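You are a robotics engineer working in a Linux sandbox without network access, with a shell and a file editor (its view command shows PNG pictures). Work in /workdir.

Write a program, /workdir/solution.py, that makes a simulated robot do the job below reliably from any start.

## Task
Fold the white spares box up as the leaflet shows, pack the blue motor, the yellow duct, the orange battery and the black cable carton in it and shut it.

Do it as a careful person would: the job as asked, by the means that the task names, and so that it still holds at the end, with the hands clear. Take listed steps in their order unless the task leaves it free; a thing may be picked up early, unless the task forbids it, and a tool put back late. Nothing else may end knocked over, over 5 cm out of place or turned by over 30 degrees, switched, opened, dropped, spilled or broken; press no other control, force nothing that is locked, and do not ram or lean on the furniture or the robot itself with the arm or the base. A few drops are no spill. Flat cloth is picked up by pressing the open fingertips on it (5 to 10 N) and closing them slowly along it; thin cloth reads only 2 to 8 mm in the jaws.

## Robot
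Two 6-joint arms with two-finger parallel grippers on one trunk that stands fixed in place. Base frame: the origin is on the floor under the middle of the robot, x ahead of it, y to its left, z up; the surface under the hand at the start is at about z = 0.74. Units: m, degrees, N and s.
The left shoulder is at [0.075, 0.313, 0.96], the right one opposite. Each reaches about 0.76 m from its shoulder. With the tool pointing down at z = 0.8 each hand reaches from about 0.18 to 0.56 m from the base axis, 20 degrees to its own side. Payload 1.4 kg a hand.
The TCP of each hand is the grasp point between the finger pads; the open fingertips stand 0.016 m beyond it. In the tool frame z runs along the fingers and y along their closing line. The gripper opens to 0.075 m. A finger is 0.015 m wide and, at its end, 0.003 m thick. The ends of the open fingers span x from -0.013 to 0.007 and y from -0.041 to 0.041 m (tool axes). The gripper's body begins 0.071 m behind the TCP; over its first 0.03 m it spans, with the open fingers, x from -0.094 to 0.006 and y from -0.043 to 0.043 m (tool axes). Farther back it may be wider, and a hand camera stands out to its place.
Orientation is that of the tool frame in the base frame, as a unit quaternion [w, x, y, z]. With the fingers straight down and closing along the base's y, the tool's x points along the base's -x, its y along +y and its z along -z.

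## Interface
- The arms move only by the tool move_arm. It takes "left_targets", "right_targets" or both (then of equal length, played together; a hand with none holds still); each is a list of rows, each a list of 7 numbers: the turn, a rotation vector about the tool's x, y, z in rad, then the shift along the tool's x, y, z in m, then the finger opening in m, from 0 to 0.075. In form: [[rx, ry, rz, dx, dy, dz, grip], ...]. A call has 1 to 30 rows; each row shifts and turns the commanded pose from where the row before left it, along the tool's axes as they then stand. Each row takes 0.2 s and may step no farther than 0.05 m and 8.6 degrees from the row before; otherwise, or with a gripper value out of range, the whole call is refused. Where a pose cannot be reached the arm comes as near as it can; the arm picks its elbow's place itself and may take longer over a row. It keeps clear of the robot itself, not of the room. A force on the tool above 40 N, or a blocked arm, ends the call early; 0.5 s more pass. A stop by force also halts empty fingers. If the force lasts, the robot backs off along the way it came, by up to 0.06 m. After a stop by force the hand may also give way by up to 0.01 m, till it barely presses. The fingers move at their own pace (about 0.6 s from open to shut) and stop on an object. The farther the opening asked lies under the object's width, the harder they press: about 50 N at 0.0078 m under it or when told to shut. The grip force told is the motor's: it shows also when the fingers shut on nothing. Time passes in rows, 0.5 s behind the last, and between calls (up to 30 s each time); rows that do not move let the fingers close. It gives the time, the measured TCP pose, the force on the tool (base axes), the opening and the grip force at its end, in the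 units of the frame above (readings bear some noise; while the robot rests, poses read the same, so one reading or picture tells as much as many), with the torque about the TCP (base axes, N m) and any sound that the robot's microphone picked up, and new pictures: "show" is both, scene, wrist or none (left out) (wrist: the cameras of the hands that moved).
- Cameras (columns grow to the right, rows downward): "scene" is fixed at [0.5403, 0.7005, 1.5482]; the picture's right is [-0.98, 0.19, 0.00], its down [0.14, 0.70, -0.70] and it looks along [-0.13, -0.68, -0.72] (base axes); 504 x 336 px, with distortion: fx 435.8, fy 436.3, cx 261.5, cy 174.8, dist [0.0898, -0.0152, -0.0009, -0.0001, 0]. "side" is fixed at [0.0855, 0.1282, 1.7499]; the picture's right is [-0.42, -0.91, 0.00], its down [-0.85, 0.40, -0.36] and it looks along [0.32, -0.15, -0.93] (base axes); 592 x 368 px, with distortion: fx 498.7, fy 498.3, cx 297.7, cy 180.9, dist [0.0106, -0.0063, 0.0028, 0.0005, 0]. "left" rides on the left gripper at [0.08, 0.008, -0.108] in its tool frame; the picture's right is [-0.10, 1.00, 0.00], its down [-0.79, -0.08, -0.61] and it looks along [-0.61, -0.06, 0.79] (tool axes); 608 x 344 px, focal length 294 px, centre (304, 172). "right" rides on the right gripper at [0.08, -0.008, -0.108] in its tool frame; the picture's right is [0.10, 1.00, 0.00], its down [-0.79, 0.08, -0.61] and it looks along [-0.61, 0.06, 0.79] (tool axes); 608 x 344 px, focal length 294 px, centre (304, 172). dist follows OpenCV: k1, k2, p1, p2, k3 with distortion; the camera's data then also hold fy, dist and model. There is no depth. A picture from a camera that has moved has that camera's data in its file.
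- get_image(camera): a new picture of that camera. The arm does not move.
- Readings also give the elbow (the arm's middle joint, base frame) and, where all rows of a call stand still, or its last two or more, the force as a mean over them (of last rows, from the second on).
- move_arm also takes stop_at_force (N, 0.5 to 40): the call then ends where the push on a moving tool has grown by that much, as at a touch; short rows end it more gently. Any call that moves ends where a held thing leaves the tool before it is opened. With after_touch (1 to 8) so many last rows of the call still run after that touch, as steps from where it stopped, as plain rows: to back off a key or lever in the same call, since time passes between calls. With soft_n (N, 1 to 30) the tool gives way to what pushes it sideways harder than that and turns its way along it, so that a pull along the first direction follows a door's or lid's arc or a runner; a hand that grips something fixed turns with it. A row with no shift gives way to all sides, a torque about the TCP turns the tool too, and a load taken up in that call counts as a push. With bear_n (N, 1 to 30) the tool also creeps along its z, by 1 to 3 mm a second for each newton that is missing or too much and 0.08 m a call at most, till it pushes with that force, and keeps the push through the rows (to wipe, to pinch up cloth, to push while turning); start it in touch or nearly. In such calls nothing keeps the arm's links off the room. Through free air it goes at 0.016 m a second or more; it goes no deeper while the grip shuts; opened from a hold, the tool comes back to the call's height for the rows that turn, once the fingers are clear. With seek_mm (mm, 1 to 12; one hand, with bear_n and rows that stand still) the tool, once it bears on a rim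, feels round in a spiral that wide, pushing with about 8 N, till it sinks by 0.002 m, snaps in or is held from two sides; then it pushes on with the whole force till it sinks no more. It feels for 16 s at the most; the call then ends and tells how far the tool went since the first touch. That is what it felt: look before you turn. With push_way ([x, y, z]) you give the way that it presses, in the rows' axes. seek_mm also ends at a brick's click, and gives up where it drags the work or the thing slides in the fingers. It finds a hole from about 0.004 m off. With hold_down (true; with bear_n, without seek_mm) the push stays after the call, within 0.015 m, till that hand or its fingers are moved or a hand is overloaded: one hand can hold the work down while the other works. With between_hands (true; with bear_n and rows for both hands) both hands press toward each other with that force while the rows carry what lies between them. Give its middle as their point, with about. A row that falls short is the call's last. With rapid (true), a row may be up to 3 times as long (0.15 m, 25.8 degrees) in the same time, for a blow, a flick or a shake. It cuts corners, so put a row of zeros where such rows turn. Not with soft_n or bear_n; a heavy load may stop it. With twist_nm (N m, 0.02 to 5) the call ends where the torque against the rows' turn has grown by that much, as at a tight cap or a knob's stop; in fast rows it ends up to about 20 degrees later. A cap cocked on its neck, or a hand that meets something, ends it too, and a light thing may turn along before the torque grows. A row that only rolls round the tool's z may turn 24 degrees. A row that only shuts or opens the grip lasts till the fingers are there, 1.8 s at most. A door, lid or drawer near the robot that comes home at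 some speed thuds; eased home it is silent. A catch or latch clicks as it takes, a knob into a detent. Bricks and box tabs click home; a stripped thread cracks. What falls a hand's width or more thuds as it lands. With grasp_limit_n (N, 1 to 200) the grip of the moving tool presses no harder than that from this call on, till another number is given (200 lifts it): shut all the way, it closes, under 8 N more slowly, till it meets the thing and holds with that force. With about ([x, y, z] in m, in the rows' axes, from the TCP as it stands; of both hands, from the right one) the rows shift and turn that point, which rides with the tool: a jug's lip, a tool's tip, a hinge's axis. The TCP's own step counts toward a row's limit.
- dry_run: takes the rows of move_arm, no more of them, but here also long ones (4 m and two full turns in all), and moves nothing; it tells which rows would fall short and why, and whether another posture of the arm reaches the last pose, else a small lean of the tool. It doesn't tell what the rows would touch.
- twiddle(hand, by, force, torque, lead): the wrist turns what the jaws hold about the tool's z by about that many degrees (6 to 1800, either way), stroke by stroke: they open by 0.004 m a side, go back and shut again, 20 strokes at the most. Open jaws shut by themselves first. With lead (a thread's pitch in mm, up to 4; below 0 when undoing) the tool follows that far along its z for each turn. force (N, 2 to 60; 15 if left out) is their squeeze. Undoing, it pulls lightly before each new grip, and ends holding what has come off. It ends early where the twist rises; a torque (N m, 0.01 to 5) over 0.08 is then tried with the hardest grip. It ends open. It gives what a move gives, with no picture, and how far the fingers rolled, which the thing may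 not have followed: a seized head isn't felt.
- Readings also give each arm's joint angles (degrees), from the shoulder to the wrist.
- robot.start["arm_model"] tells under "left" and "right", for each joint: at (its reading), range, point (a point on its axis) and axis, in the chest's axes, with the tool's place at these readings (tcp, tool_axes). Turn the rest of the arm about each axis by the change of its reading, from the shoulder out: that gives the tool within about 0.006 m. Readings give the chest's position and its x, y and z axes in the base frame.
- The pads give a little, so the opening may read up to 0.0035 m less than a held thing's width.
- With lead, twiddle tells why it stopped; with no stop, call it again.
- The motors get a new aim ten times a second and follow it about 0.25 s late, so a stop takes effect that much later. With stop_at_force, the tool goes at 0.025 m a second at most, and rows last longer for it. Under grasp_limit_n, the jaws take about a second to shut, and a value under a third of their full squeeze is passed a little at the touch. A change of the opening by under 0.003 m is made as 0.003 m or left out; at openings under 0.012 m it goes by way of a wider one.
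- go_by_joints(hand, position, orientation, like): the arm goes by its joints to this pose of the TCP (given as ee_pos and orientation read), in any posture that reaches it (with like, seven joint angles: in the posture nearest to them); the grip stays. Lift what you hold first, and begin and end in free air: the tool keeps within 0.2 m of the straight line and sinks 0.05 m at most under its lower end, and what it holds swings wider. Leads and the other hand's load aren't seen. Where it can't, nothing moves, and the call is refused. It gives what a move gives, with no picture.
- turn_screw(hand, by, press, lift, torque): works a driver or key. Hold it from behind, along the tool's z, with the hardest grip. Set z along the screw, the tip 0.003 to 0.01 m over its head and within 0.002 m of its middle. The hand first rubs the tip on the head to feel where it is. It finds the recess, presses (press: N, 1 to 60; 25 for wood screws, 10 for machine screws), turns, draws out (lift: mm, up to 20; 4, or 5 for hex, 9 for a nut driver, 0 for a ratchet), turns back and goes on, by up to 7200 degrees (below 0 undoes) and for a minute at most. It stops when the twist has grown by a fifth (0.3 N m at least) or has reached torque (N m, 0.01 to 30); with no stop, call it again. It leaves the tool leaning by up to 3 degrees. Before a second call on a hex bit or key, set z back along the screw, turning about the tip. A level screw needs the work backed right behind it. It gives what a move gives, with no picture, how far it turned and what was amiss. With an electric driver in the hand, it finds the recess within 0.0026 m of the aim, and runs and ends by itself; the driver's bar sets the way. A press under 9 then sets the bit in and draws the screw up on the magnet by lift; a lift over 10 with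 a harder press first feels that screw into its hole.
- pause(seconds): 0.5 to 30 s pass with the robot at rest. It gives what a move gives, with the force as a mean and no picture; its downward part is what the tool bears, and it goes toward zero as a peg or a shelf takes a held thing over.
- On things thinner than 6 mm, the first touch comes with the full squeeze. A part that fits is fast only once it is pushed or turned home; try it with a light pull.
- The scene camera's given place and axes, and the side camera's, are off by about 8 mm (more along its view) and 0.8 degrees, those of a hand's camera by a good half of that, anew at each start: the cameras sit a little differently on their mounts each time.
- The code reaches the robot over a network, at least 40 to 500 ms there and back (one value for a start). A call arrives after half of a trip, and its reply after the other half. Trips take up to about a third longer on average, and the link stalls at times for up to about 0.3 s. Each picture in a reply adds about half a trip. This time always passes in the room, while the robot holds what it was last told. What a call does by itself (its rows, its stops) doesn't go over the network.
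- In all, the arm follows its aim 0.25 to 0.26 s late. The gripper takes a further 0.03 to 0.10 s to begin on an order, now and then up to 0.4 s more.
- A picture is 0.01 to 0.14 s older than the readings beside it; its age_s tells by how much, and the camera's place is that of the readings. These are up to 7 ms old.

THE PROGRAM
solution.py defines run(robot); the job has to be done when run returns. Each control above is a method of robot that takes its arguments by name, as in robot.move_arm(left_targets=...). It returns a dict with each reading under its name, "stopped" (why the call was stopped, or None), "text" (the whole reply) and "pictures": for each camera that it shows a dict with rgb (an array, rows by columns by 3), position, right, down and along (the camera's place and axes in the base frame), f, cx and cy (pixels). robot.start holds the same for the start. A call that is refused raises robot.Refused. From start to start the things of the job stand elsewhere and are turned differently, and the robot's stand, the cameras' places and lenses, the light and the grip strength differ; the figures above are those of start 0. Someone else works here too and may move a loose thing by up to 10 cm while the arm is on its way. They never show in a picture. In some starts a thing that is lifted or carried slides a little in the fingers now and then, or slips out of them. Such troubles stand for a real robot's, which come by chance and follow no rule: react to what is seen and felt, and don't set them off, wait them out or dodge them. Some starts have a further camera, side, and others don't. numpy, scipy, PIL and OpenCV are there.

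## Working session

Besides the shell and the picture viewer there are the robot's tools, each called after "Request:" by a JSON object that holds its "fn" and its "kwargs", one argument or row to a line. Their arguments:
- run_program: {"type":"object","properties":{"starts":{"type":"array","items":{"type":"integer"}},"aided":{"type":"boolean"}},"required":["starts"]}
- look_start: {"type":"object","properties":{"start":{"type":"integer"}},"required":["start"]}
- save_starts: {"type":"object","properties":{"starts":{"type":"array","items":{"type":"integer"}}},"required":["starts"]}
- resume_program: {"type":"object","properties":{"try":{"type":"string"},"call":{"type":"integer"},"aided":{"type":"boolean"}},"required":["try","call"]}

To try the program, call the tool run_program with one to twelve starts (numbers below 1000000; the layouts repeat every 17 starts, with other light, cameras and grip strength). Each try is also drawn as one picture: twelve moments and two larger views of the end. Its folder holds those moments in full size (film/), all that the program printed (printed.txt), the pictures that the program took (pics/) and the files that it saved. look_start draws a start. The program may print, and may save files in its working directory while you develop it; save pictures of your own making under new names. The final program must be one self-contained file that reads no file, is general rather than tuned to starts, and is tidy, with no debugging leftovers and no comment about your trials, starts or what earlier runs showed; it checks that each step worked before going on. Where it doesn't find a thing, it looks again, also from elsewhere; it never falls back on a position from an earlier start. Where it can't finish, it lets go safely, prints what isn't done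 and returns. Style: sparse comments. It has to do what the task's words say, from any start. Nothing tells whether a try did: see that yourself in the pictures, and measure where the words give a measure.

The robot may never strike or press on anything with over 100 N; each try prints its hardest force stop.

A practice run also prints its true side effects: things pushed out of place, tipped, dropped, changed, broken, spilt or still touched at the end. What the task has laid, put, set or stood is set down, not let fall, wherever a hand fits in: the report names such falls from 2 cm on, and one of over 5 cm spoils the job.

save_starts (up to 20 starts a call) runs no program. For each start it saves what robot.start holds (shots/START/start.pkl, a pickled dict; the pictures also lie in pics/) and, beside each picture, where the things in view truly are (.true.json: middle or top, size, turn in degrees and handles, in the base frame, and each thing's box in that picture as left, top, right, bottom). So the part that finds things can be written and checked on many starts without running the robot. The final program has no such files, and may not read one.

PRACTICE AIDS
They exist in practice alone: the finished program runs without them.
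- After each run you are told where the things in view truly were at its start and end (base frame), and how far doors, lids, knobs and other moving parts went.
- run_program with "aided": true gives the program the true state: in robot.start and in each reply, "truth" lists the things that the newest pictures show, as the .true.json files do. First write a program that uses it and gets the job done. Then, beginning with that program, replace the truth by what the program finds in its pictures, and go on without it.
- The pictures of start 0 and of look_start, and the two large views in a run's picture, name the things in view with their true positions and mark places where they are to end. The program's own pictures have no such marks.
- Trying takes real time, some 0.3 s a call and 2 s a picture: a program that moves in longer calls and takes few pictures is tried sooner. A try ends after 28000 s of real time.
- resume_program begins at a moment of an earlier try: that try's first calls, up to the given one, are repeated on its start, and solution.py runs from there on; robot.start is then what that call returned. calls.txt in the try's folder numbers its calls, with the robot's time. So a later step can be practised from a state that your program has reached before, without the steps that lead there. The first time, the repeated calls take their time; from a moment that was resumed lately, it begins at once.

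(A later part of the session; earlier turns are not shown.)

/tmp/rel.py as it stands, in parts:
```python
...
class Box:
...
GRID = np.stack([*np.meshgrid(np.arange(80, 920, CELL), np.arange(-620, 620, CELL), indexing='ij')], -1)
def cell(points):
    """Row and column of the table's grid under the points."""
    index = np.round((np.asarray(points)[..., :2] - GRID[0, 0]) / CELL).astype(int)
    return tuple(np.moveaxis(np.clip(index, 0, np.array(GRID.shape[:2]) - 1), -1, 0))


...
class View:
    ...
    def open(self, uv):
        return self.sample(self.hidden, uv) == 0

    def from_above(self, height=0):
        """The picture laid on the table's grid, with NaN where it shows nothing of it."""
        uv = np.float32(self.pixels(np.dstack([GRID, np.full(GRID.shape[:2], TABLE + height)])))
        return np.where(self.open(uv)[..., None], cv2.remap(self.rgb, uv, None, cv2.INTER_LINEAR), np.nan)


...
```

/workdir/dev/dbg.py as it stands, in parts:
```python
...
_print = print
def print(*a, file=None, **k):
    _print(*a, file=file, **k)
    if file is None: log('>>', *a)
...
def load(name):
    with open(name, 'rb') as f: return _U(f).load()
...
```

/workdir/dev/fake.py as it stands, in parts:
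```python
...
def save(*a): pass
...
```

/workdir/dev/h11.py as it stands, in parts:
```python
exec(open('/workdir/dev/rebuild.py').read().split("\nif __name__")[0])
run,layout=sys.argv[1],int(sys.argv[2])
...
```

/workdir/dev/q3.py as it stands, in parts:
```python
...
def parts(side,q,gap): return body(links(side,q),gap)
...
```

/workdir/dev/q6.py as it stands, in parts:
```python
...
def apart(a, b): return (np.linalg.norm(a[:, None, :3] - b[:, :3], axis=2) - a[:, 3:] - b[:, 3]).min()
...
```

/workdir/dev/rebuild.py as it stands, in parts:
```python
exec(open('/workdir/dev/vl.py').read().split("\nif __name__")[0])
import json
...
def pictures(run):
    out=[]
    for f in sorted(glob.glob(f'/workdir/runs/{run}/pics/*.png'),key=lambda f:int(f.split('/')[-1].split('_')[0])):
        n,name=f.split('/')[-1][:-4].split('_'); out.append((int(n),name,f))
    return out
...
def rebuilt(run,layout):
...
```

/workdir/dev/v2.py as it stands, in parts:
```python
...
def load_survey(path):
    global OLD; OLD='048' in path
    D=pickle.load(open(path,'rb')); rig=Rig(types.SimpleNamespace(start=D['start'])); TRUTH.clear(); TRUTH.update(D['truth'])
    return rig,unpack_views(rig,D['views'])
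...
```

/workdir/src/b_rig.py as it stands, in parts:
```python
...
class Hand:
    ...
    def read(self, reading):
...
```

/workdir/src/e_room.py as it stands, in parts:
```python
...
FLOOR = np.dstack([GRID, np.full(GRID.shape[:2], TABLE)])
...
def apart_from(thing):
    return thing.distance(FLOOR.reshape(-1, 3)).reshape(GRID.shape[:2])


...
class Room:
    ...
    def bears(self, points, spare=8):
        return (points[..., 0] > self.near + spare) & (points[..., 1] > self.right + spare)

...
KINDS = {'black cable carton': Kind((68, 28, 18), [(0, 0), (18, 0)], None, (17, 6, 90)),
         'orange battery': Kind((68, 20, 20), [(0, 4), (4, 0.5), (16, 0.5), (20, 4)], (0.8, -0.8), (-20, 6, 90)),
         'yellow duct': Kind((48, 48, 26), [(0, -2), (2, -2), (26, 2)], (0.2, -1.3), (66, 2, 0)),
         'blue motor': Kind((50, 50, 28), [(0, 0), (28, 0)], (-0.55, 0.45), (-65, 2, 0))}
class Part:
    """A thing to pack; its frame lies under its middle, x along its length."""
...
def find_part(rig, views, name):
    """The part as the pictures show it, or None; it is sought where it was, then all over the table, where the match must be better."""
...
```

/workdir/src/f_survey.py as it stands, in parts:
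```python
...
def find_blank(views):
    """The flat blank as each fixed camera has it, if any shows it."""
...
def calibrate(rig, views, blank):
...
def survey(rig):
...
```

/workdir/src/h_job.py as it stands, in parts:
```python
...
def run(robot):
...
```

View /workdir/v/a.png

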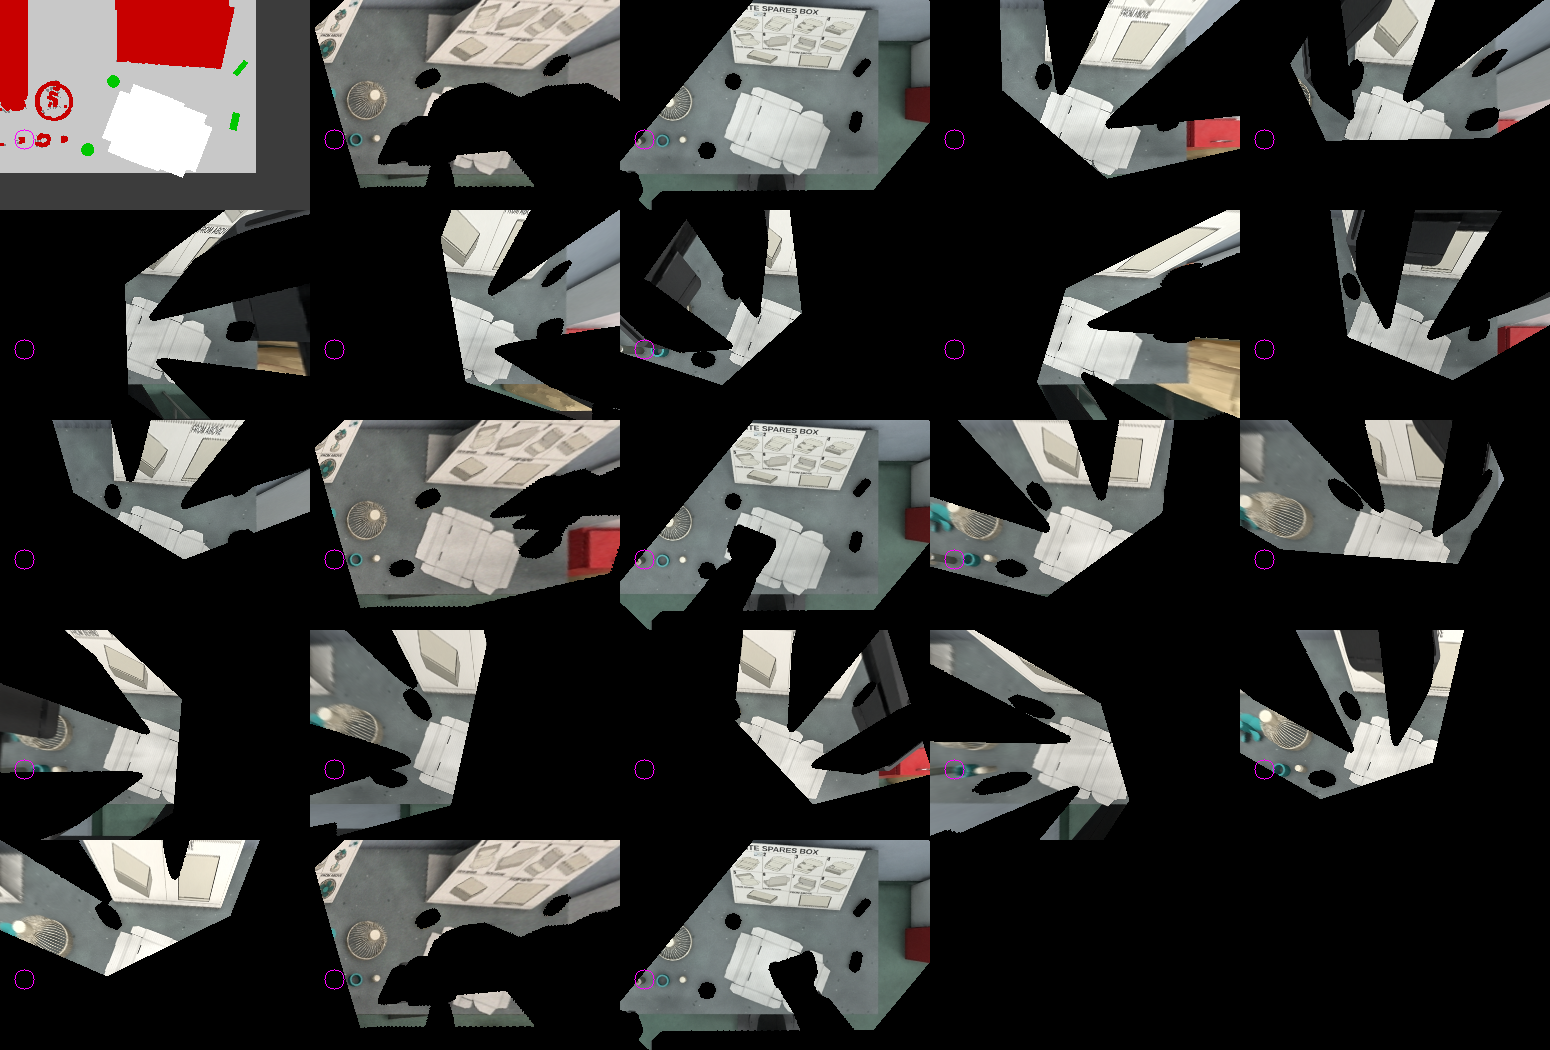

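```bash
cd /workdir; export OMP_NUM_THREADS=1 OPENBLAS_NUM_THREADS=1; ls runs/*/survey.pkl | tr '\n' ' '; grep -n "def load_survey" -A16 dev/*.py | head -30; python3 - <<'E'
import json,glob
for L in range(17):
    T={}
    for f in glob.glob(f'/workdir/shots/{L}/pics/*.true.json'):
        for t in json.load(open(f))['things']:
            if 'size' in t and 'centre' in t and not t['name'].startswith('white sp') and t['name'] not in('blue motor','yellow duct','orange battery','black cable carton'): T[t['name']]=([round(1000*v) for v in t['centre'][:2]],[round(1000*v) for v in t['size']])
    print(L,T)
E
```

```text
runs/048_start0/survey.pkl runs/048_start11/survey.pkl runs/048_start14/survey.pkl runs/048_start2/survey.pkl runs/048_start5/survey.pkl runs/048_start7/survey.pkl runs/049_start13/survey.pkl runs/059_start0/survey.pkl runs/059_start1/survey.pkl runs/059_start10/survey.pkl runs/059_start15/survey.pkl runs/059_start2/survey.pkl runs/059_start3/survey.pkl runs/059_start4/survey.pkl runs/059_start5/survey.pkl runs/059_start6/survey.pkl runs/059_start7/survey.pkl runs/059_start8/survey.pkl runs/059_start9/survey.pkl runs/068_start0/survey.pkl runs/068_start10/survey.pkl runs/068_start6/survey.pkl runs/068_start7/survey.pkl runs/068_start8/survey.pkl runs/068_start9/survey.pkl runs/072_start17/survey.pkl runs/072_start18/survey.pkl runs/072_start19/survey.pkl runs/072_start20/survey.pkl runs/072_start21/survey.pkl runs/072_start22/survey.pkl runs/072_start23/survey.pkl runs/072_start24/survey.pkl runs/072_start25/survey.pkl runs/072_start26/survey.pkl runs/072_start27/survey.pkl runs/072_start33/survey.pkl runs/075_start34/survey.pkl runs/075_start35/survey.pkl runs/075_start36/survey.pkl runs/075_start37/survey.pkl runs/075_start38/survey.pkl runs/075_start39/survey.pkl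 runs/075_start41/survey.pkl runs/075_start42/survey.pkl runs/075_start43/survey.pkl runs/075_start44/survey.pkl runs/075_start49/survey.pkl runs/075_start50/survey.pkl runs/076_start51/survey.pkl runs/076_start52/survey.pkl runs/076_start54/survey.pkl runs/076_start55/survey.pkl runs/076_start57/survey.pkl runs/076_start60/survey.pkl runs/076_start61/survey.pkl runs/076_start62/survey.pkl runs/076_start63/survey.pkl runs/076_start64/survey.pkl runs/076_start65/survey.pkl runs/076_start67/survey.pkl runs/080_start69/survey.pkl runs/080_start70/survey.pkl runs/080_start71/survey.pkl runs/080_start73/survey.pkl runs/080_start74/survey.pkl runs/080_start75/survey.pkl runs/080_start76/survey.pkl runs/080_start77/survey.pkl runs/080_start78/survey.pkl runs/080_start79/survey.pkl runs/080_start83/survey.pkl runs/080_start84/survey.pkl runs/081_start100/survey.pkl runs/081_start85/survey.pkl runs/081_start87/survey.pkl runs/081_start89/survey.pkl runs/081_start90/survey.pkl runs/081_start91/survey.pkl runs/081_start93/survey.pkl runs/081_start96/survey.pkl runs/081_start97/survey.pkl runs/081_start98/survey.pkl runs/081_start99/survey.pkl dev/v2.py:22:def load_survey(path):
dev/v2.py-23-    global OLD; OLD='048' in path
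dev/v2.py-24-    D=pickle.load(open(path,'rb')); rig=Rig(types.SimpleNamespace(start=D['start'])); TRUTH.clear(); TRUTH.update(D['truth'])
dev/v2.py-25-    return rig,unpack_views(rig,D['views'])
dev/v2.py-26-def load_cal(s):
dev/v2.py-27-    rig,views=load_survey(f'runs/048_start{s}/survey.pkl')
dev/v2.py-28-    x,pose,rig.eyes,eyes=pickle.load(open(f'v/cal_{s}.pkl','rb'))
dev/v2.py-29-    rig.left.correct(x[3:21]); rig.right.correct(x[21:39]); rig.box=Box(pose)
dev/v2.py-30-    for v,e in zip(views,eyes): v.eye=e; v.hide()
dev/v2.py-31-    return rig,views
dev/v2.py-32-if __name__=='__main__':
dev/v2.py-33-  for s in sys.argv[1:]:
dev/v2.py-34-    rig,views=load_survey(f'runs/048_start{s}/survey.pkl'); t0=time.time()
dev/v2.py-35-    blank=find_blank([v for v in views if not v.hand][:4]); x=calibrate(rig,views,blank)
dev/v2.py-36-    print(s,where(rig.box.pose)-where(true_box().pose),round(time.time()-t0,1))
dev/v2.py-37-    print(x[3:39].reshape(2,18))
dev/v2.py-38-    r=[]
0 {'spinner nut': ([315, 505], [26, 26, 18]), 'guard ring nut': ([310, 585], [49, 49, 13]), 'desk fan motor': ([310, 670], [28, 28, 76])}
1 {}
2 {'desk fan motor': ([460, 520], [28, 28, 76]), 'guard ring nut': ([460, 435], [49, 49, 13]), 'spinner nut': ([465, 355], [26, 26, 18])}
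3 {}
4 {'guard ring nut': ([410, 435], [49, 49, 13]), 'desk fan motor': ([410, 520], [28, 28, 76]), 'spinner nut': ([415, 355], [26, 26, 18]), 'front guard': ([565, 395], [149, 149, 54]), 'propeller': ([577, 565], [114, 112, 24]), 'desk fan base': ([495, 735], [124, 124, 58])}
5 {}
6 {}
7 {}
8 {}
9 {}
10 {'spinner nut': ([265, 355], [26, 26, 18]), 'front guard': ([415, 395], [149, 149, 54]), 'guard ring nut': ([260, 435], [49, 49, 13]), 'propeller': ([427, 565], [114, 112, 24])}
11 {}
12 {}
13 {}
14 {'spinner nut': ([315, 405], [26, 26, 18]), 'guard ring nut': ([310, 485], [49, 49, 13]), 'desk fan motor': ([310, 570], [28, 28, 76])}
15 {}
16 {}
```

```bash
cd /workdir; export OMP_NUM_THREADS=1 OPENBLAS_NUM_THREADS=1; mkdir -p dev/maps; cat > dev/h12.py <<'E'
exec(open('/workdir/dev/rebuild.py').read().split("\nif __name__")[0])
from multiprocessing import Pool
def one(run):
    start=int(run.split('start')[1])
    try:
        if os.path.exists(f'/workdir/runs/{run}/survey.pkl'):
            rig,views=load_survey(f'/workdir/runs/{run}/survey.pkl')
            blank=find_blank([v for v in views if not v.hand][:len(rig.eyes)]); calibrate(rig,views,blank); rig.room=Room(views,rig.box)
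            for name in reversed(KINDS):
                p=find_part(rig,views,name)
                if p: rig.parts[name]=p
            rig.room=Room(views,rig.box,rig.parts.values())
        else: rig,views,x,P=rebuilt(run,start%17)
        pickle.dump(dict(names=[v.name for v in views],maps=np.float16([v.from_above() for v in views]),eyes=[v.eye for v in views],box=rig.box.pose,parts={n:p.pose for n,p in rig.parts.items()}),open(f'/workdir/dev/maps/{run}.pkl','wb'))
        return run
    except Exception as e: return run+' '+repr(e)
import os
runs=[r for r in sorted(os.listdir('/workdir/runs')) if r[:3] in('076','080','081','083') and int(r.split('start')[1])%17 in (0,2,4,7,10,14)]
with Pool(2) as P:
    for r in P.imap(one,runs): _print(r,flush=True)
E
time python3 dev/h12.py
```

```text
076_start51
076_start55
076_start61
076_start65
080_start70
080_start75
080_start78
081_start85
081_start87
081_start89
081_start95 ValueError('zero-size array to reduction operation maximum which has no identity')
081_start99
083_start102
083_start104
083_start106
083_start109
083_start112
real	1m17.298s
user	2m26.662s
sys	0m1.717s
```

```bash
cd /workdir; export OMP_NUM_THREADS=1 OPENBLAS_NUM_THREADS=1; cat > dev/h13.py <<'E'
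exec(open('/workdir/dev/vl.py').read().split("\nif __name__")[0])
import os
MOTOR={0:(310,670),2:(460,520),4:(410,520),7:(360,520),10:(260,520),14:(310,570)}
class V:
    def __init__(s,name,m,eye): s.name,s.m,s.eye=name,np.float32(m),eye
    def hide(s,more): pass
    def from_above(s): return s.m.copy()
ims=[]
for f in sorted(os.listdir('/workdir/dev/maps')):
    D=pickle.load(open('/workdir/dev/maps/'+f,'rb')); L=int(f[:-4].split('start')[1])%17
    views=[V(*a) for a in zip(D['names'],D['maps'],D['eyes']) if a[0] not in sys.argv[1:]]
    box=Box(D['box']); parts=[Part(n,p) for n,p in D['parts'].items()]
    room=Room(views,box,parts)
    I=np.zeros(GRID.shape[:2]+(3,),np.uint8)+128
    I[room.bare]=200
    if hasattr(room,'open'): I[room.open>40]=(220,170,120); I[room.open<=0]=(0,200,255)
    I[room.apart<=0]=(0,0,200); I[~room.bears(FLOOR,0)]=60
    I[apart_from(box)<3]=255
    for p in parts: I[apart_from(p)<1]=(0,200,0)
    cv2.circle(I,tuple(map(int,cell(MOTOR[L])[::-1])),4,(255,0,255),1)
    I=np.ascontiguousarray(I[::-1,::-1]); cv2.putText(I,f'{f[9:-4]} L{L}',(200,15),0,0.45,(0,0,0)); ims.append(I)
    near=np.linalg.norm(GRID-MOTOR[L],axis=2)<30
    _print(f,L,'apart at motor',room.apart[near].min().round(),'open',getattr(room,'open',room.apart)[near].min().round())
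while len(ims)%4: ims.append(ims[0]*0)
cv2.imwrite('/workdir/v/a.png',np.vstack([np.hstack(ims[i:i+4]) for i in range(0,len(ims),4)]))
E
python3 dev/h13.py
```

```text
Traceback (most recent call last):
  File "/workdir/dev/h13.py", line 23, in <module>
    _print(f,L,'apart at motor',room.apart[near].min().round(),'open',getattr(room,'open',room.apart)[near].min().round())
                                ~~~~~~~~~~~~~~~~~~~~^^
ValueError: zero-size array to reduction operation minimum which has no identity
```

View /workdir/v/a.png

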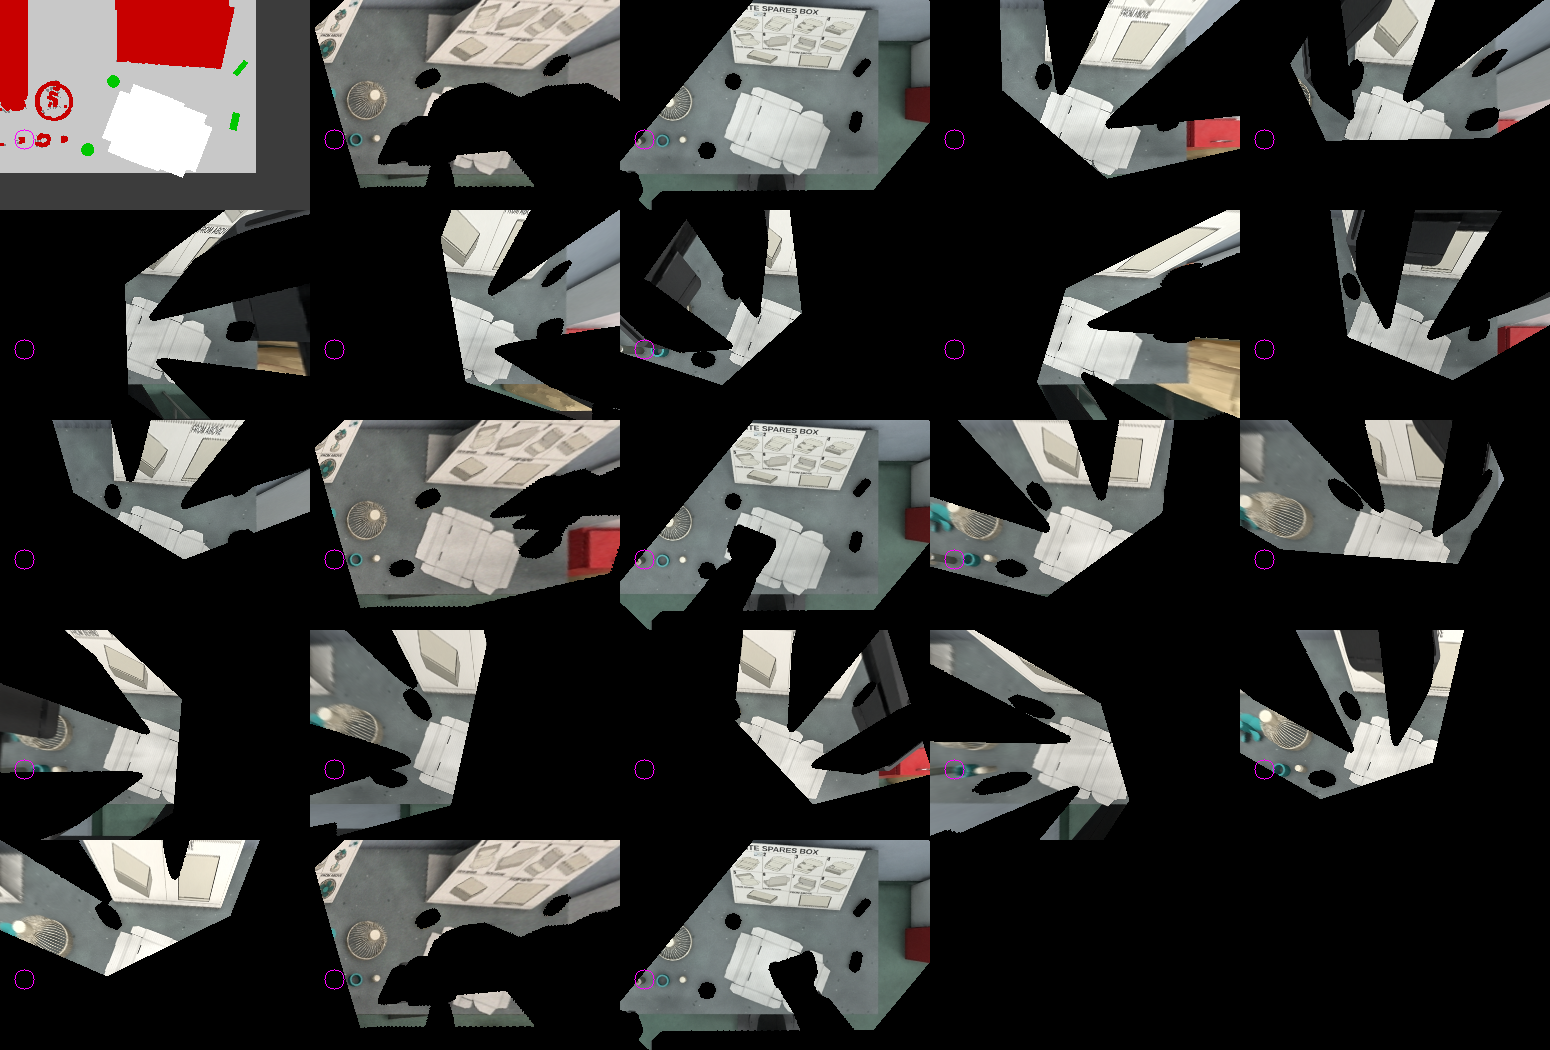

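```bash
cd /workdir; export OMP_NUM_THREADS=1 OPENBLAS_NUM_THREADS=1; sed -i 's/axis=2)<30/axis=2)<(30 if L else 60)/' dev/h13.py; python3 dev/h13.py
```

```text
076_start51.pkl 0 apart at motor -24.0 open -24.0
076_start55.pkl 4 apart at motor 20.0 open 20.0
076_start61.pkl 10 apart at motor -12.0 open -12.0
076_start65.pkl 14 apart at motor -10.0 open -10.0
080_start70.pkl 2 apart at motor -4.0 open -4.0
080_start75.pkl 7 apart at motor -5.0 open -5.0
080_start78.pkl 10 apart at motor -5.0 open -5.0
081_start85.pkl 0 apart at motor -28.0 open -28.0
081_start87.pkl 2 apart at motor -9.0 open -9.0
081_start89.pkl 4 apart at motor -5.0 open -5.0
081_start99.pkl 14 apart at motor -10.0 open -10.0
083_start102.pkl 0 apart at motor -25.0 open -25.0
083_start104.pkl 2 apart at motor -4.0 open -4.0
083_start106.pkl 4 apart at motor 24.0 open 24.0
083_start109.pkl 7 apart at motor -8.0 open -8.0
083_start112.pkl 10 apart at motor -12.0 open -12.0
```

View /workdir/v/a.png

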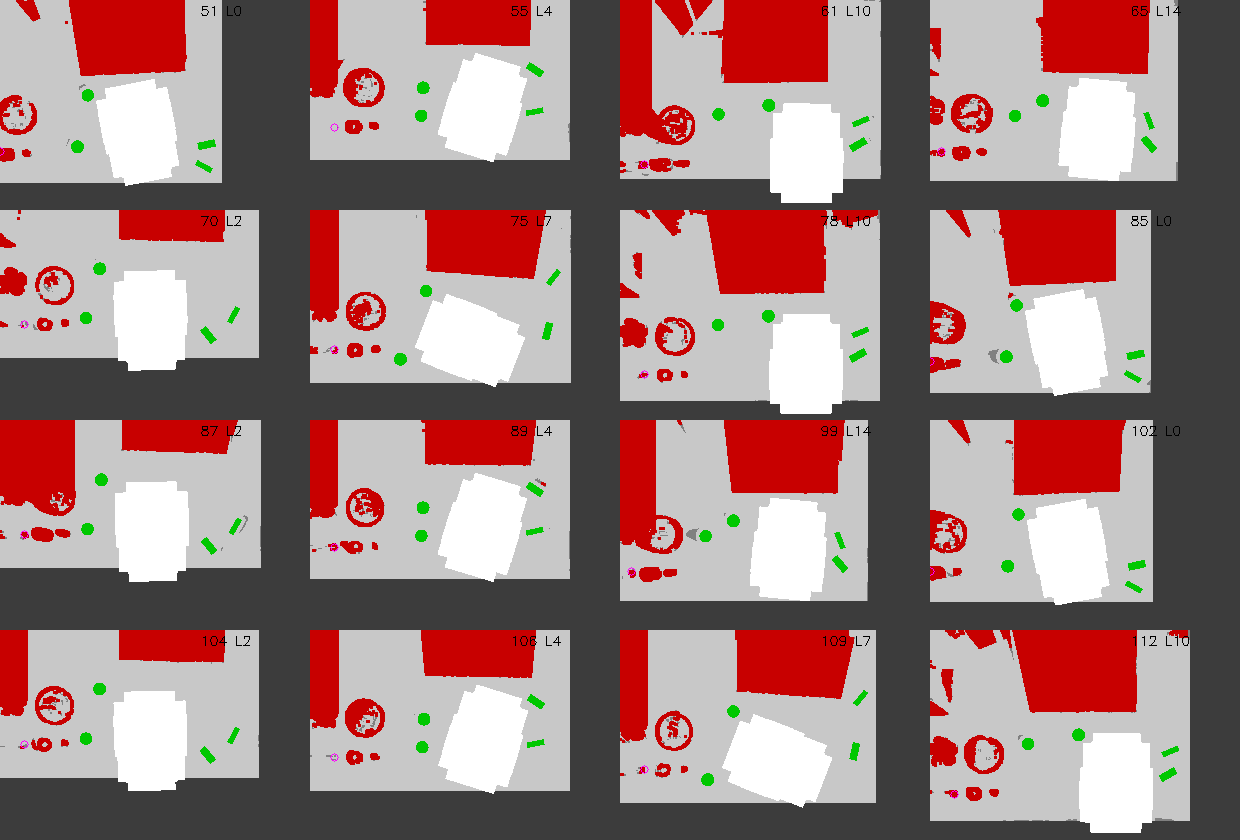

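```bash
cd /workdir; sed -n 60,135p runs/083_start109/calls.txt | cut -c1-200; python3 - <<'E'
import json,glob
for f in sorted(glob.glob('/workdir/runs/083_start109/pics/*left.json'))[9:22]:
    print(f[-13:],json.load(open(f))['position'])
E
grep -n "def clearance" -B12 -A28 src/b_rig.py; grep -n "def travel" -A50 src/b_rig.py
```

```text
60 115.6 s get_image
61 116.9 s move_arm
62 117.8 s move_arm
63 118.8 s move_arm
64 120.4 s move_arm
65 121.5 s move_arm
66 122.8 s move_arm
67 123.6 s move_arm
68 124.5 s move_arm
69 125.5 s move_arm
70 126.6 s move_arm
71 127.7 s move_arm
72 128.9 s move_arm
73 132.6 s move_arm
74 133.7 s pause
75 133.9 s get_image
76 134.1 s get_image
77 134.3 s get_image
78 135.6 s move_arm
79 136.6 s move_arm
80 138.2 s move_arm
81 139.2 s move_arm
82 143.4 s move_arm
83 144.3 s move_arm
84 145.2 s move_arm
85 146.2 s move_arm
86 147.3 s move_arm
87 148.3 s move_arm
88 152.3 s move_arm
89 153.2 s move_arm
90 154.2 s move_arm
91 155.3 s move_arm
92 156.9 s move_arm
93 158.3 s move_arm
94 159.2 s go_by_joints
95 160.1 s go_by_joints
96 160.9 s move_arm
97 162.0 s move_arm
98 163.1 s move_arm
99 165.6 s move_arm
100 166.7 s pause
101 166.9 s get_image
102 167.1 s get_image
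103 167.4 s get_image
104 167.6 s get_image
105 183.3 s move_arm
106 184.5 s pause
107 184.6 s get_image
108 184.9 s get_image
109 185.1 s get_image
110 186.3 s move_arm
111 187.2 s move_arm
112 188.2 s move_arm
113 189.0 s move_arm
114 189.9 s move_arm
115 190.9 s move_arm
116 192.0 s move_arm
117 193.1 s move_arm
118 197.0 s move_arm
119 197.9 s move_arm
120 198.8 s move_arm
121 199.6 s move_arm
122 200.5 s move_arm
123 201.6 s move_arm
124 203.1 s move_arm
125 204.2 s move_arm
126 205.6 s move_arm
127 210.1 s move_arm
128 211.2 s pause
129 211.4 s get_image
130 211.6 s get_image
131 211.8 s get_image
132 213.0 s move_arm
133 214.1 s move_arm
134 215.4 s move_arm
135 216.6 s move_arm
071_left.json [0.2061, 0.2745, 0.9144]
090_left.json [0.4632, 0.1868, 0.8978]
119_left.json [0.2503, 0.3207, 0.9926]
126_left.json [0.4576, 0.1285, 0.8982]
165_left.json [0.2297, 0.1585, 0.926]
177_left.json [0.259, 0.3118, 0.9934]
182_left.json [0.2489, 0.1232, 0.929]
193_left.json [0.2672, 0.3014, 0.9929]
198_left.json [0.3234, 0.158, 0.9215]
220_left.json [0.2625, 0.3013, 0.9944]
226_left.json [0.3231, 0.1513, 0.9212]
246_left.json [0.2648, 0.3028, 0.9928]
252_left.json [0.3228, 0.0981, 0.9157]
243-
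244-    def settle(self, *hands, within=1.5):
245-        for _ in range(0 if self.rehearsing else 4):
246-            off = [h for h in hands if np.linalg.norm((h.pose() - h.goal.pose)[:3, 3]) > within]
247-            if off:
248-                self.send([{h: (h.trimmed(), h.grip) for h in off}])
249-
250-    def squeeze(self, hand, grip, limit=200):
251-        if not self.rehearsing:
252-            self.send([{hand: (hand.aim, grip)}], jolts=3, grasp_limit_n=limit)
253-        hand.goal = hand.goal._replace(grip=grip)
254-
255:    def clearance(self, postures, working=False):
256-        """The least room round hands in these (joint angles, opening); working fingers may touch the box and the table."""
257-        bodies = {h: np.vstack(h.body(*postures.get(h, ()))[:6]) for h in self.hands}
258-        told = {h: h.told(*postures.get(h, ())) for h in self.hands}
259-        apart = between(*(balls[2 * len(FINGER):] * (1, 1, 1, 1.2) for balls in told.values()))
260-        gaps = [between(*bodies.values()) + 8, max(apart, 4.6 + 0.07 * apart)]
261-        for h in postures:
262-            gaps.append((from_trunk(told[h][:, :3]) - told[h][:, 3]).min() - 13)
263-            balls = np.r_[np.c_[at(h.pose(postures[h][0]), h.load[:, :3]), h.load[:, 3]], bodies[h]]
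264-            gaps.append(self.room_round(balls))
265-            balls = balls[len(h.load) + 2 * len(FINGER):] if working else balls
266-            heights = balls[:, 2] - TABLE - (0 if self.room else 70)
267-            if self.box:
268-                heights = np.minimum(heights, self.box.distance(balls[:, :3], self.doubt if working else ()))
269-            gaps.append((heights - balls[:, 3]).min())
270-        return min(gaps)
271-
272-    def room_round(self, balls):
273-        points = balls[:, :3]
274-        apart = [from_trunk(points)]
275-        apart += [thing.distance(points) for name, thing in [('', self.room), *self.parts.items()] if thing and name != self.held]
276-        if self.rehearsing:
277-            self.swept = [*self.swept, balls[balls[:, 2] - balls[:, 3] < TABLE + 40]]
278-        return (np.min(apart, axis=0) - balls[:, 3]).min()
279-
280-    def need(self, ease, what):
281-        """Ease is 1 for ample room and 0 for none; a rehearsal asks for some to spare."""
282-        self.ease = min(self.ease, ease)
283-        if ease < (0.2 if self.rehearsing else 0):
360:    def travel(self, ends):
361-        """Takes hands through free air."""
362-        ends = {h: as_way(end) for h, end in ends.items()}
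363-        for h, end in ends.items():
364-            self.need(h.slack(end) / 5, f'the {h.name} hand cannot reach so far')
365-        if self.rehearsing:
366-            self.imagine({h: end._replace(grip=h.goal.grip if end.grip is None else end.grip) for h, end in ends.items()})
367-            for h, end in ends.items():
368-                h.goal = Way(end.pose, h.gap)
369-            return
370-        for h in ends:
371-            if np.abs(h.aim - h.motors).max() > 2.5:
372-                NOTE(self, 'ADRIFT', h, h.aim - h.motors)
373-                self.anchor(h)
374-        for height in (0, 66, 80, 100, 130, 160, 200, 240, 280):
375-            route = self.route(ends, height)
376-            if route:
377-                return self.move(route, 240)
378-        if len(ends) == 1:
379-            raise Trouble('there is no free way for the hand')
380-        for h in sorted(ends, key=lambda h: h.side * (h.goal.pose - ends[h].pose)[1, 3]):
381-            self.travel({h: ends[h]})
```

```bash
cd /workdir; export OMP_NUM_THREADS=1 OPENBLAS_NUM_THREADS=1; cat > dev/h14.py <<'E'
exec(open('/workdir/dev/rebuild.py').read().split("\nif __name__")[0])
P=pictures('083_start109')
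ims=[cv2.resize(cv2.imread(f),(500,320)) for k,n,f in P if 69<=k<=130 and n in('side','left')][:12]
_print([(k,n) for k,n,f in P if 69<=k<=130 and n in('side','left')][:12])
while len(ims)%3: ims.append(ims[0]*0)
cv2.imwrite('/workdir/v/a.png',np.vstack([np.hstack(ims[i:i+3]) for i in range(0,len(ims),3)]))
E
python3 dev/h14.py; sed -n 325,360p src/b_rig.py; cat dev/fake.py
```

```text
[(70, 'side'), (71, 'left'), (89, 'side'), (90, 'left'), (118, 'side'), (119, 'left'), (125, 'side'), (126, 'left')]
    def do(self, skill, ways=((),)):
        how = self.choose(skill, ways)
        if how is None:
            raise Trouble(f'there is no room to {skill.__name__.replace("_", " ")}')
        self.attempt(skill, how)

    def attempt(self, skill, how):
        """A way that goes wrong is noted, so that another is preferred next time."""
        try:
            skill(self, *how)
        except Trouble:
            self.failed = self.failed + [gist(how)]
            raise

    def route(self, ends, height):
        """Joint angles and openings that take the hands up to a height, over and down to their ends, if all is clear."""
        corners = {}
        for h, end in ends.items():
            high = [h.nearest(up(T, TABLE + height - T[2, 3]).pose) if T[2, 3] < TABLE + height else h.joints(T)
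                    for T in (h.goal.pose, end.pose)]
            grips = 2 * [h.goal.grip] + 2 * [h.goal.grip if end.grip is None else end.grip]
            corners[h] = np.c_[[h.joints(h.goal.pose), *high, h.joints(end.pose)], grips]
        path = [{h: c[0] for h, c in corners.items()}]
        for leg in range(3):
            gone = [inv(h.pose(c[leg, :6])) @ h.pose(c[leg + 1, :6]) for h, c in corners.items()]
            count = max(max(np.linalg.norm(T[:3, 3]) / 40, np.linalg.norm(spin(T)) / 6.3) for T in gone)
            count = 2 * int(np.ceil(count - 0.02) + (leg == 1))
            path += [{h: c[leg] + (c[leg + 1] - c[leg]) * (i + 1) / count for h, c in corners.items()} for i in range(count)]
        room = lambda i: self.clearance({h: (v[:6], v[6]) for h, v in path[i].items()})
        first, last = room(0), room(-1)
        for i in np.random.default_rng(0).permutation(len(path)):
            if room(i) < min(12, first - 2 + 3 * i, last - 2 + 3 * (len(path) - 1 - i)):
                return None
        return {h: [Way(h.pose(step[h][:6]), step[h][6]) for step in path[2::2]] for h in ends}

    def travel(self, ends):
"""Kinematic stand-in with perfect skills. usage: fake.py [-v] starts..."""
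import sys, pickle, os, json, glob, time, collections, numpy as np
from scipy.spatial.transform import Rotation as Ro
os.makedirs(f'/tmp/fake/{os.getpid()}', exist_ok=True); os.chdir(f'/tmp/fake/{os.getpid()}')
exec(compile(open('/workdir/solution.py').read(), '/workdir/solution.py', 'exec'))
class Fake:
    class Refused(Exception): pass
    def __init__(s, n):
        s.n = n; s.start = pickle.load(open(f'/workdir/shots/{n}/start.pkl', 'rb')); s.t = 0; s.calls = 0
        s.start['truth'] = [t for f in glob.glob(f'/workdir/shots/{n}/pics/*.true.json') for t in json.load(open(f))['things']]
        s.r = dict(s.start, truth=None)
    def reply(s):
        for h in s.rig.hands:
            T = links(h.side, h.aim)[-1]; x, y, z, w = Ro.from_matrix(T[:3, :3]).as_quat()
            s.r[h.name + '_ee_pos'] = T[:3, 3] / 1000; s.r[h.name + '_orientation'] = [w, x, y, z]
        s.calls += 1
        return dict(s.r, time=round(s.t, 1), stopped=None, text='heard: click')
    def move_arm(s, **k):
        n = len(k.get('left_targets') or k.get('right_targets')); s.t += 0.2 * n + 0.8
        for side in ('left', 'right'):
            if k.get(side + '_targets'): s.r[side + '_finger_gap'] = k[side + '_targets'][-1][6] + 0.003 * bool(len(getattr(s.rig, side).load)) + 0.008 * (s.rig.stage == 5 and 'grasp_limit_n' in k and k[side + '_targets'][-1][6] == 0)
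        return s.reply()
    def go_by_joints(s, **k): return s.reply()
    def pause(s, seconds): s.t += seconds + 0.3; return s.reply()
    def get_image(s, camera): s.t += 0.4; return s.reply()
init = Rig.__init__
def hook(self, robot): init(self, robot); robot.rig = self; RIG.append(self); self.heard = 'click'
Rig.__init__ = hook
_bias = Hand.bias
RIG = []
Hand.bias = lambda s, w, q: _bias(s, w, q) if RIG[-1].rehearsing else 0
Rig.expect = lambda *a: None
STICK[:] = 1e-3; BACKLASH[:] = 0
def fake_survey(rig):
    n = rig.robot.n; views = [rig.view(name, rig.robot.start['pictures'][name]) for name in rig.eyes]
    rig.box = true_box()
    rig.parts = {k: Part(k, spot(*1000 * np.array(TRUTH[k]['centre'][:2]), TRUTH[k]['yaw'])) for k in reversed(KINDS)}
    real = [f for f in sorted(glob.glob('/workdir/runs/*_start*/state_*.pkl')) if int(f.split('_start')[1].split('/')[0]) % 17 == n]
    if real:
        r = load(real[0])[0]; rig.room = r.room; rig.room.apart = rig.room.apart + 4 * (int(real[0].split("runs/")[1][:3]) < 75)
    else:
        rig.room = Room(views, rig.box, rig.parts.values())
    rig.reply = rig.robot.reply()
JOB[0] = JOB[0]._replace(skill=fake_survey)
def look(rig):
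    if not rig.rehearsing:
        rig.travel({hand: lookout(rig, hand, 0) for hand in rig.hands}); rig.pause(2.5); rig.doubt = ()
def approach(rig, ends): rig.travel(ends)
def latch(rig, hand): rig.box, rig.doubt, rig.fixed = rig.box.bent(ROLLED), (), ROLLED
def sight(rig, hand, name):
    rig.pause(2); return rig.parts[name]
def save(*a): pass
verbose = '-v' in sys.argv

_let_go = let_go
def let_go(rig):
    _let_go(rig)
    if COUNT['troubles'] > 2: raise SystemExit
def log(*a):
    s = ' '.join(map(str, a))
    if verbose and any(w in s for w in ('move to', 'awkward', 'parked', '>>', 'near/right')) or verbose and any(st.what in s and '==' not in s for st in JOB): _print(s)
    if 'move to' in s: COUNT['moves'] += 1
    if 'parked' in s: COUNT['parks'] += 1
    if '>> Trying' in s: COUNT['troubles'] += 1; verbose or _print('    ', s)
    if '>> Trying' in s and verbose: _print('     ', collections.Counter(WHY[-300:]).most_common(4))
    if '>> Not done' in s: COUNT[s[13:40]] += 1
print = lambda *a: log('>>', *a)
if __name__ == '__main__':
    for n in [a for a in sys.argv[1:] if a != '-v']:
        COUNT = collections.Counter(); TRUTH.clear(); DBG['stage'] = 0; t0 = time.time()
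        f = Fake(int(n)); run(f); _print(n, 'time', round(f.t), 'calls', f.calls, 'cpu', round(time.time() - t0), dict(COUNT), flush=True)
```

View /workdir/v/a.png

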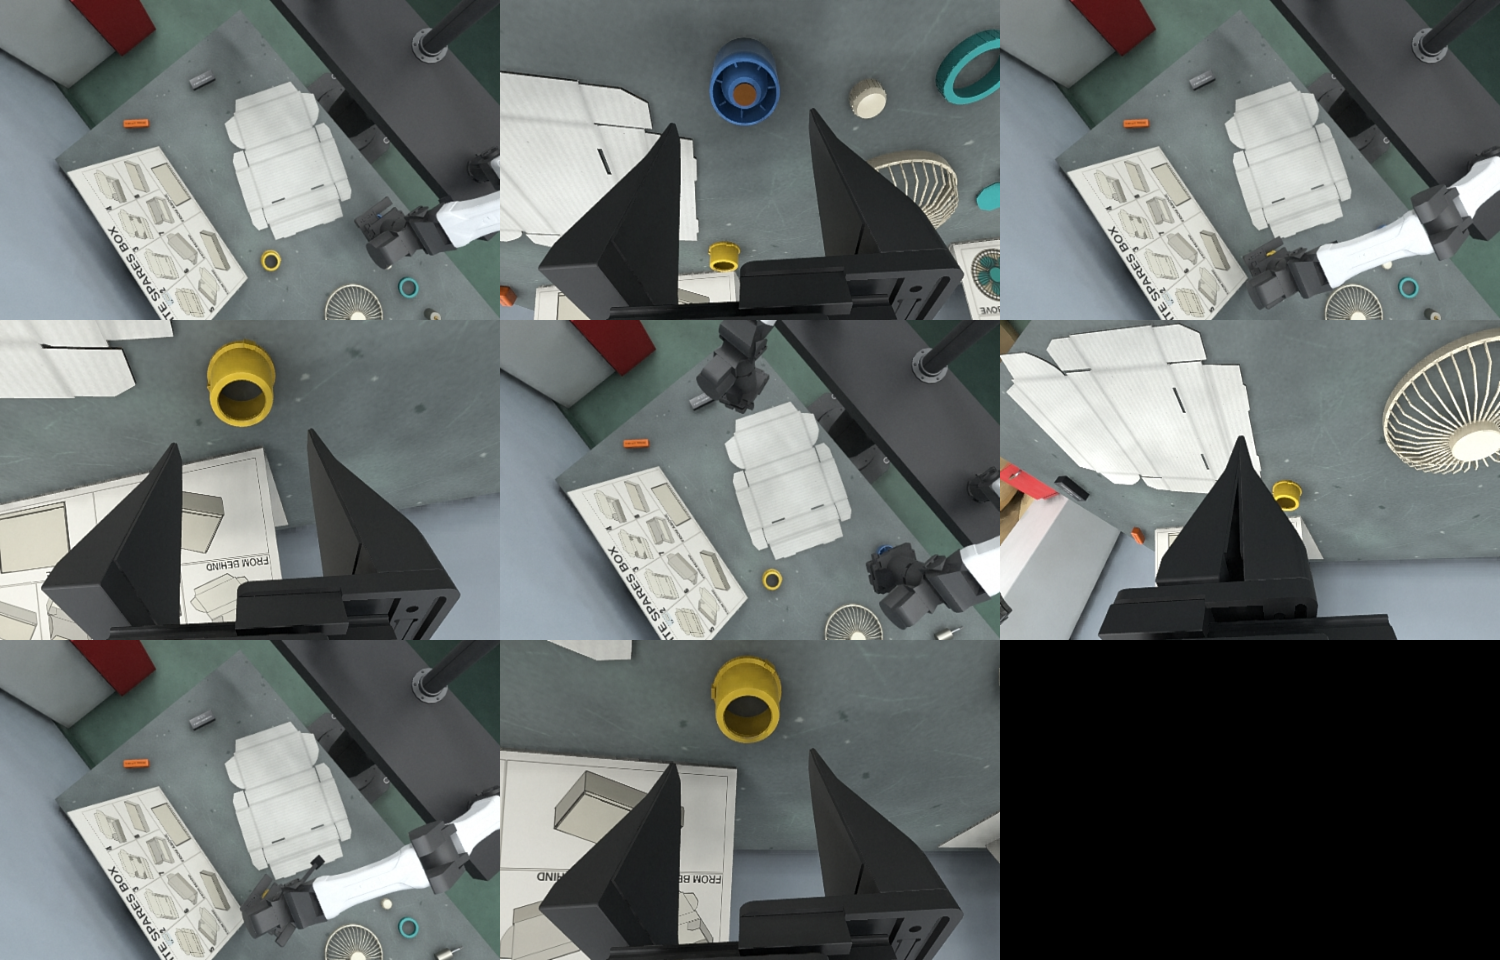

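```bash
cd /workdir; export OMP_NUM_THREADS=1 OPENBLAS_NUM_THREADS=1; cat > dev/h15.py <<'E'
exec(open('/workdir/dev/rebuild.py').read().split("\nif __name__")[0])
rig,views,x,P=rebuilt('083_start102',0)
_print([(k,n[:2]) for k,n,f in P if 720<=k<=870])
pickle.dump(None,open('/tmp/x.pkl','wb'))
rig.doubt=(); rig.reply=dict(time=0); save('/workdir/dev/rig102a.pkl',(rig,{}))
E
python3 dev/h15.py; awk '$2>1015 && $2<1180' runs/083_start102/calls.txt | awk '{printf "%s:%s:%s ", $1,$2,substr($4,1,1)}'
```

```text
[(729, 'sc'), (730, 'si'), (731, 'le'), (733, 'sc'), (734, 'si'), (735, 'le'), (736, 'ri'), (747, 'sc'), (748, 'si'), (749, 'le'), (750, 'ri'), (752, 'sc'), (753, 'si'), (754, 'le'), (755, 'ri'), (774, 'sc'), (775, 'si'), (776, 'le'), (777, 'ri'), (779, 'sc'), (780, 'si'), (781, 'le'), (782, 'ri'), (793, 'sc'), (794, 'si'), (795, 'le'), (796, 'ri'), (798, 'sc'), (799, 'si'), (800, 'le'), (801, 'ri'), (822, 'sc'), (823, 'si'), (824, 'le'), (825, 'ri'), (827, 'sc'), (828, 'si'), (829, 'le'), (830, 'ri'), (843, 'sc'), (844, 'si'), (845, 'le'), (846, 'ri'), (848, 'sc'), (849, 'si'), (850, 'le'), (851, 'ri'), (864, 'sc'), (865, 'si'), (866, 'le'), (867, 'ri'), (870, 'sc')]
694:1015.6:m 695:1016.8:m 696:1017.9:m 697:1019.3:m 698:1020.5:p 699:1020.8:g 700:1021.1:g 701:1021.5:g 702:1024.2:m 703:1024.4:g 704:1024.8:g 705:1025.1:g 706:1025.5:g 707:1026.8:m 708:1028.0:m 709:1029.1:m 710:1033.2:m 711:1034.1:m 712:1035.1:m 713:1036.0:m 714:1037.8:m 715:1040.5:m 716:1041.7:p 717:1042.1:g 718:1042.4:g 719:1042.8:g 720:1043.3:g 721:1049.0:m 722:1049.3:g 723:1049.6:g 724:1050.0:g 725:1050.3:g 726:1052.4:m 727:1055.8:m 728:1057.8:m 729:1058.8:m 730:1060.2:m 731:1061.2:m 732:1062.2:m 733:1063.1:m 734:1064.1:m 735:1065.6:m 736:1066.7:m 737:1068.3:m 738:1070.5:m 739:1072.3:m 740:1073.3:m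 741:1075.7:m 742:1080.5:m 743:1081.7:p 744:1082.0:g 745:1082.3:g 746:1082.7:g 747:1083.1:g 748:1112.7:m 749:1113.0:g 750:1113.5:g 751:1113.8:g 752:1114.2:g 753:1115.5:m 754:1116.4:m 755:1117.5:m 756:1118.7:m 757:1119.9:m 758:1122.4:m 759:1123.5:m 760:1125.2:m 761:1128.9:m 762:1130.2:p 763:1130.4:g 764:1130.8:g 765:1131.2:g 766:1131.5:g 767:1136.0:m 768:1136.2:g 769:1136.5:g 770:1136.9:g 771:1137.3:g 772:1138.5:m 773:1139.4:m 774:1140.4:m 775:1141.4:m 776:1142.3:m 777:1143.4:m 778:1144.6:m 779:1146.0:m 780:1147.0:m 781:1148.0:m 782:1149.0:m 783:1149.9:m 784:1151.0:m 785:1153.7:m 786:1154.9:m 787:1158.5:m 788:1162.3:m 789:1164.0:m 790:1166.5:m 791:1167.7:p 792:1167.9:g 793:1168.3:g 794:1168.8:g 795:1169.2:g 796:1173.8:m 797:1174.1:g 798:1174.5:g 799:1174.9:g 800:1175.3:g 801:1176.5:m 802:1177.5:m 803:1178.6:m 804:1179.5:m 
```

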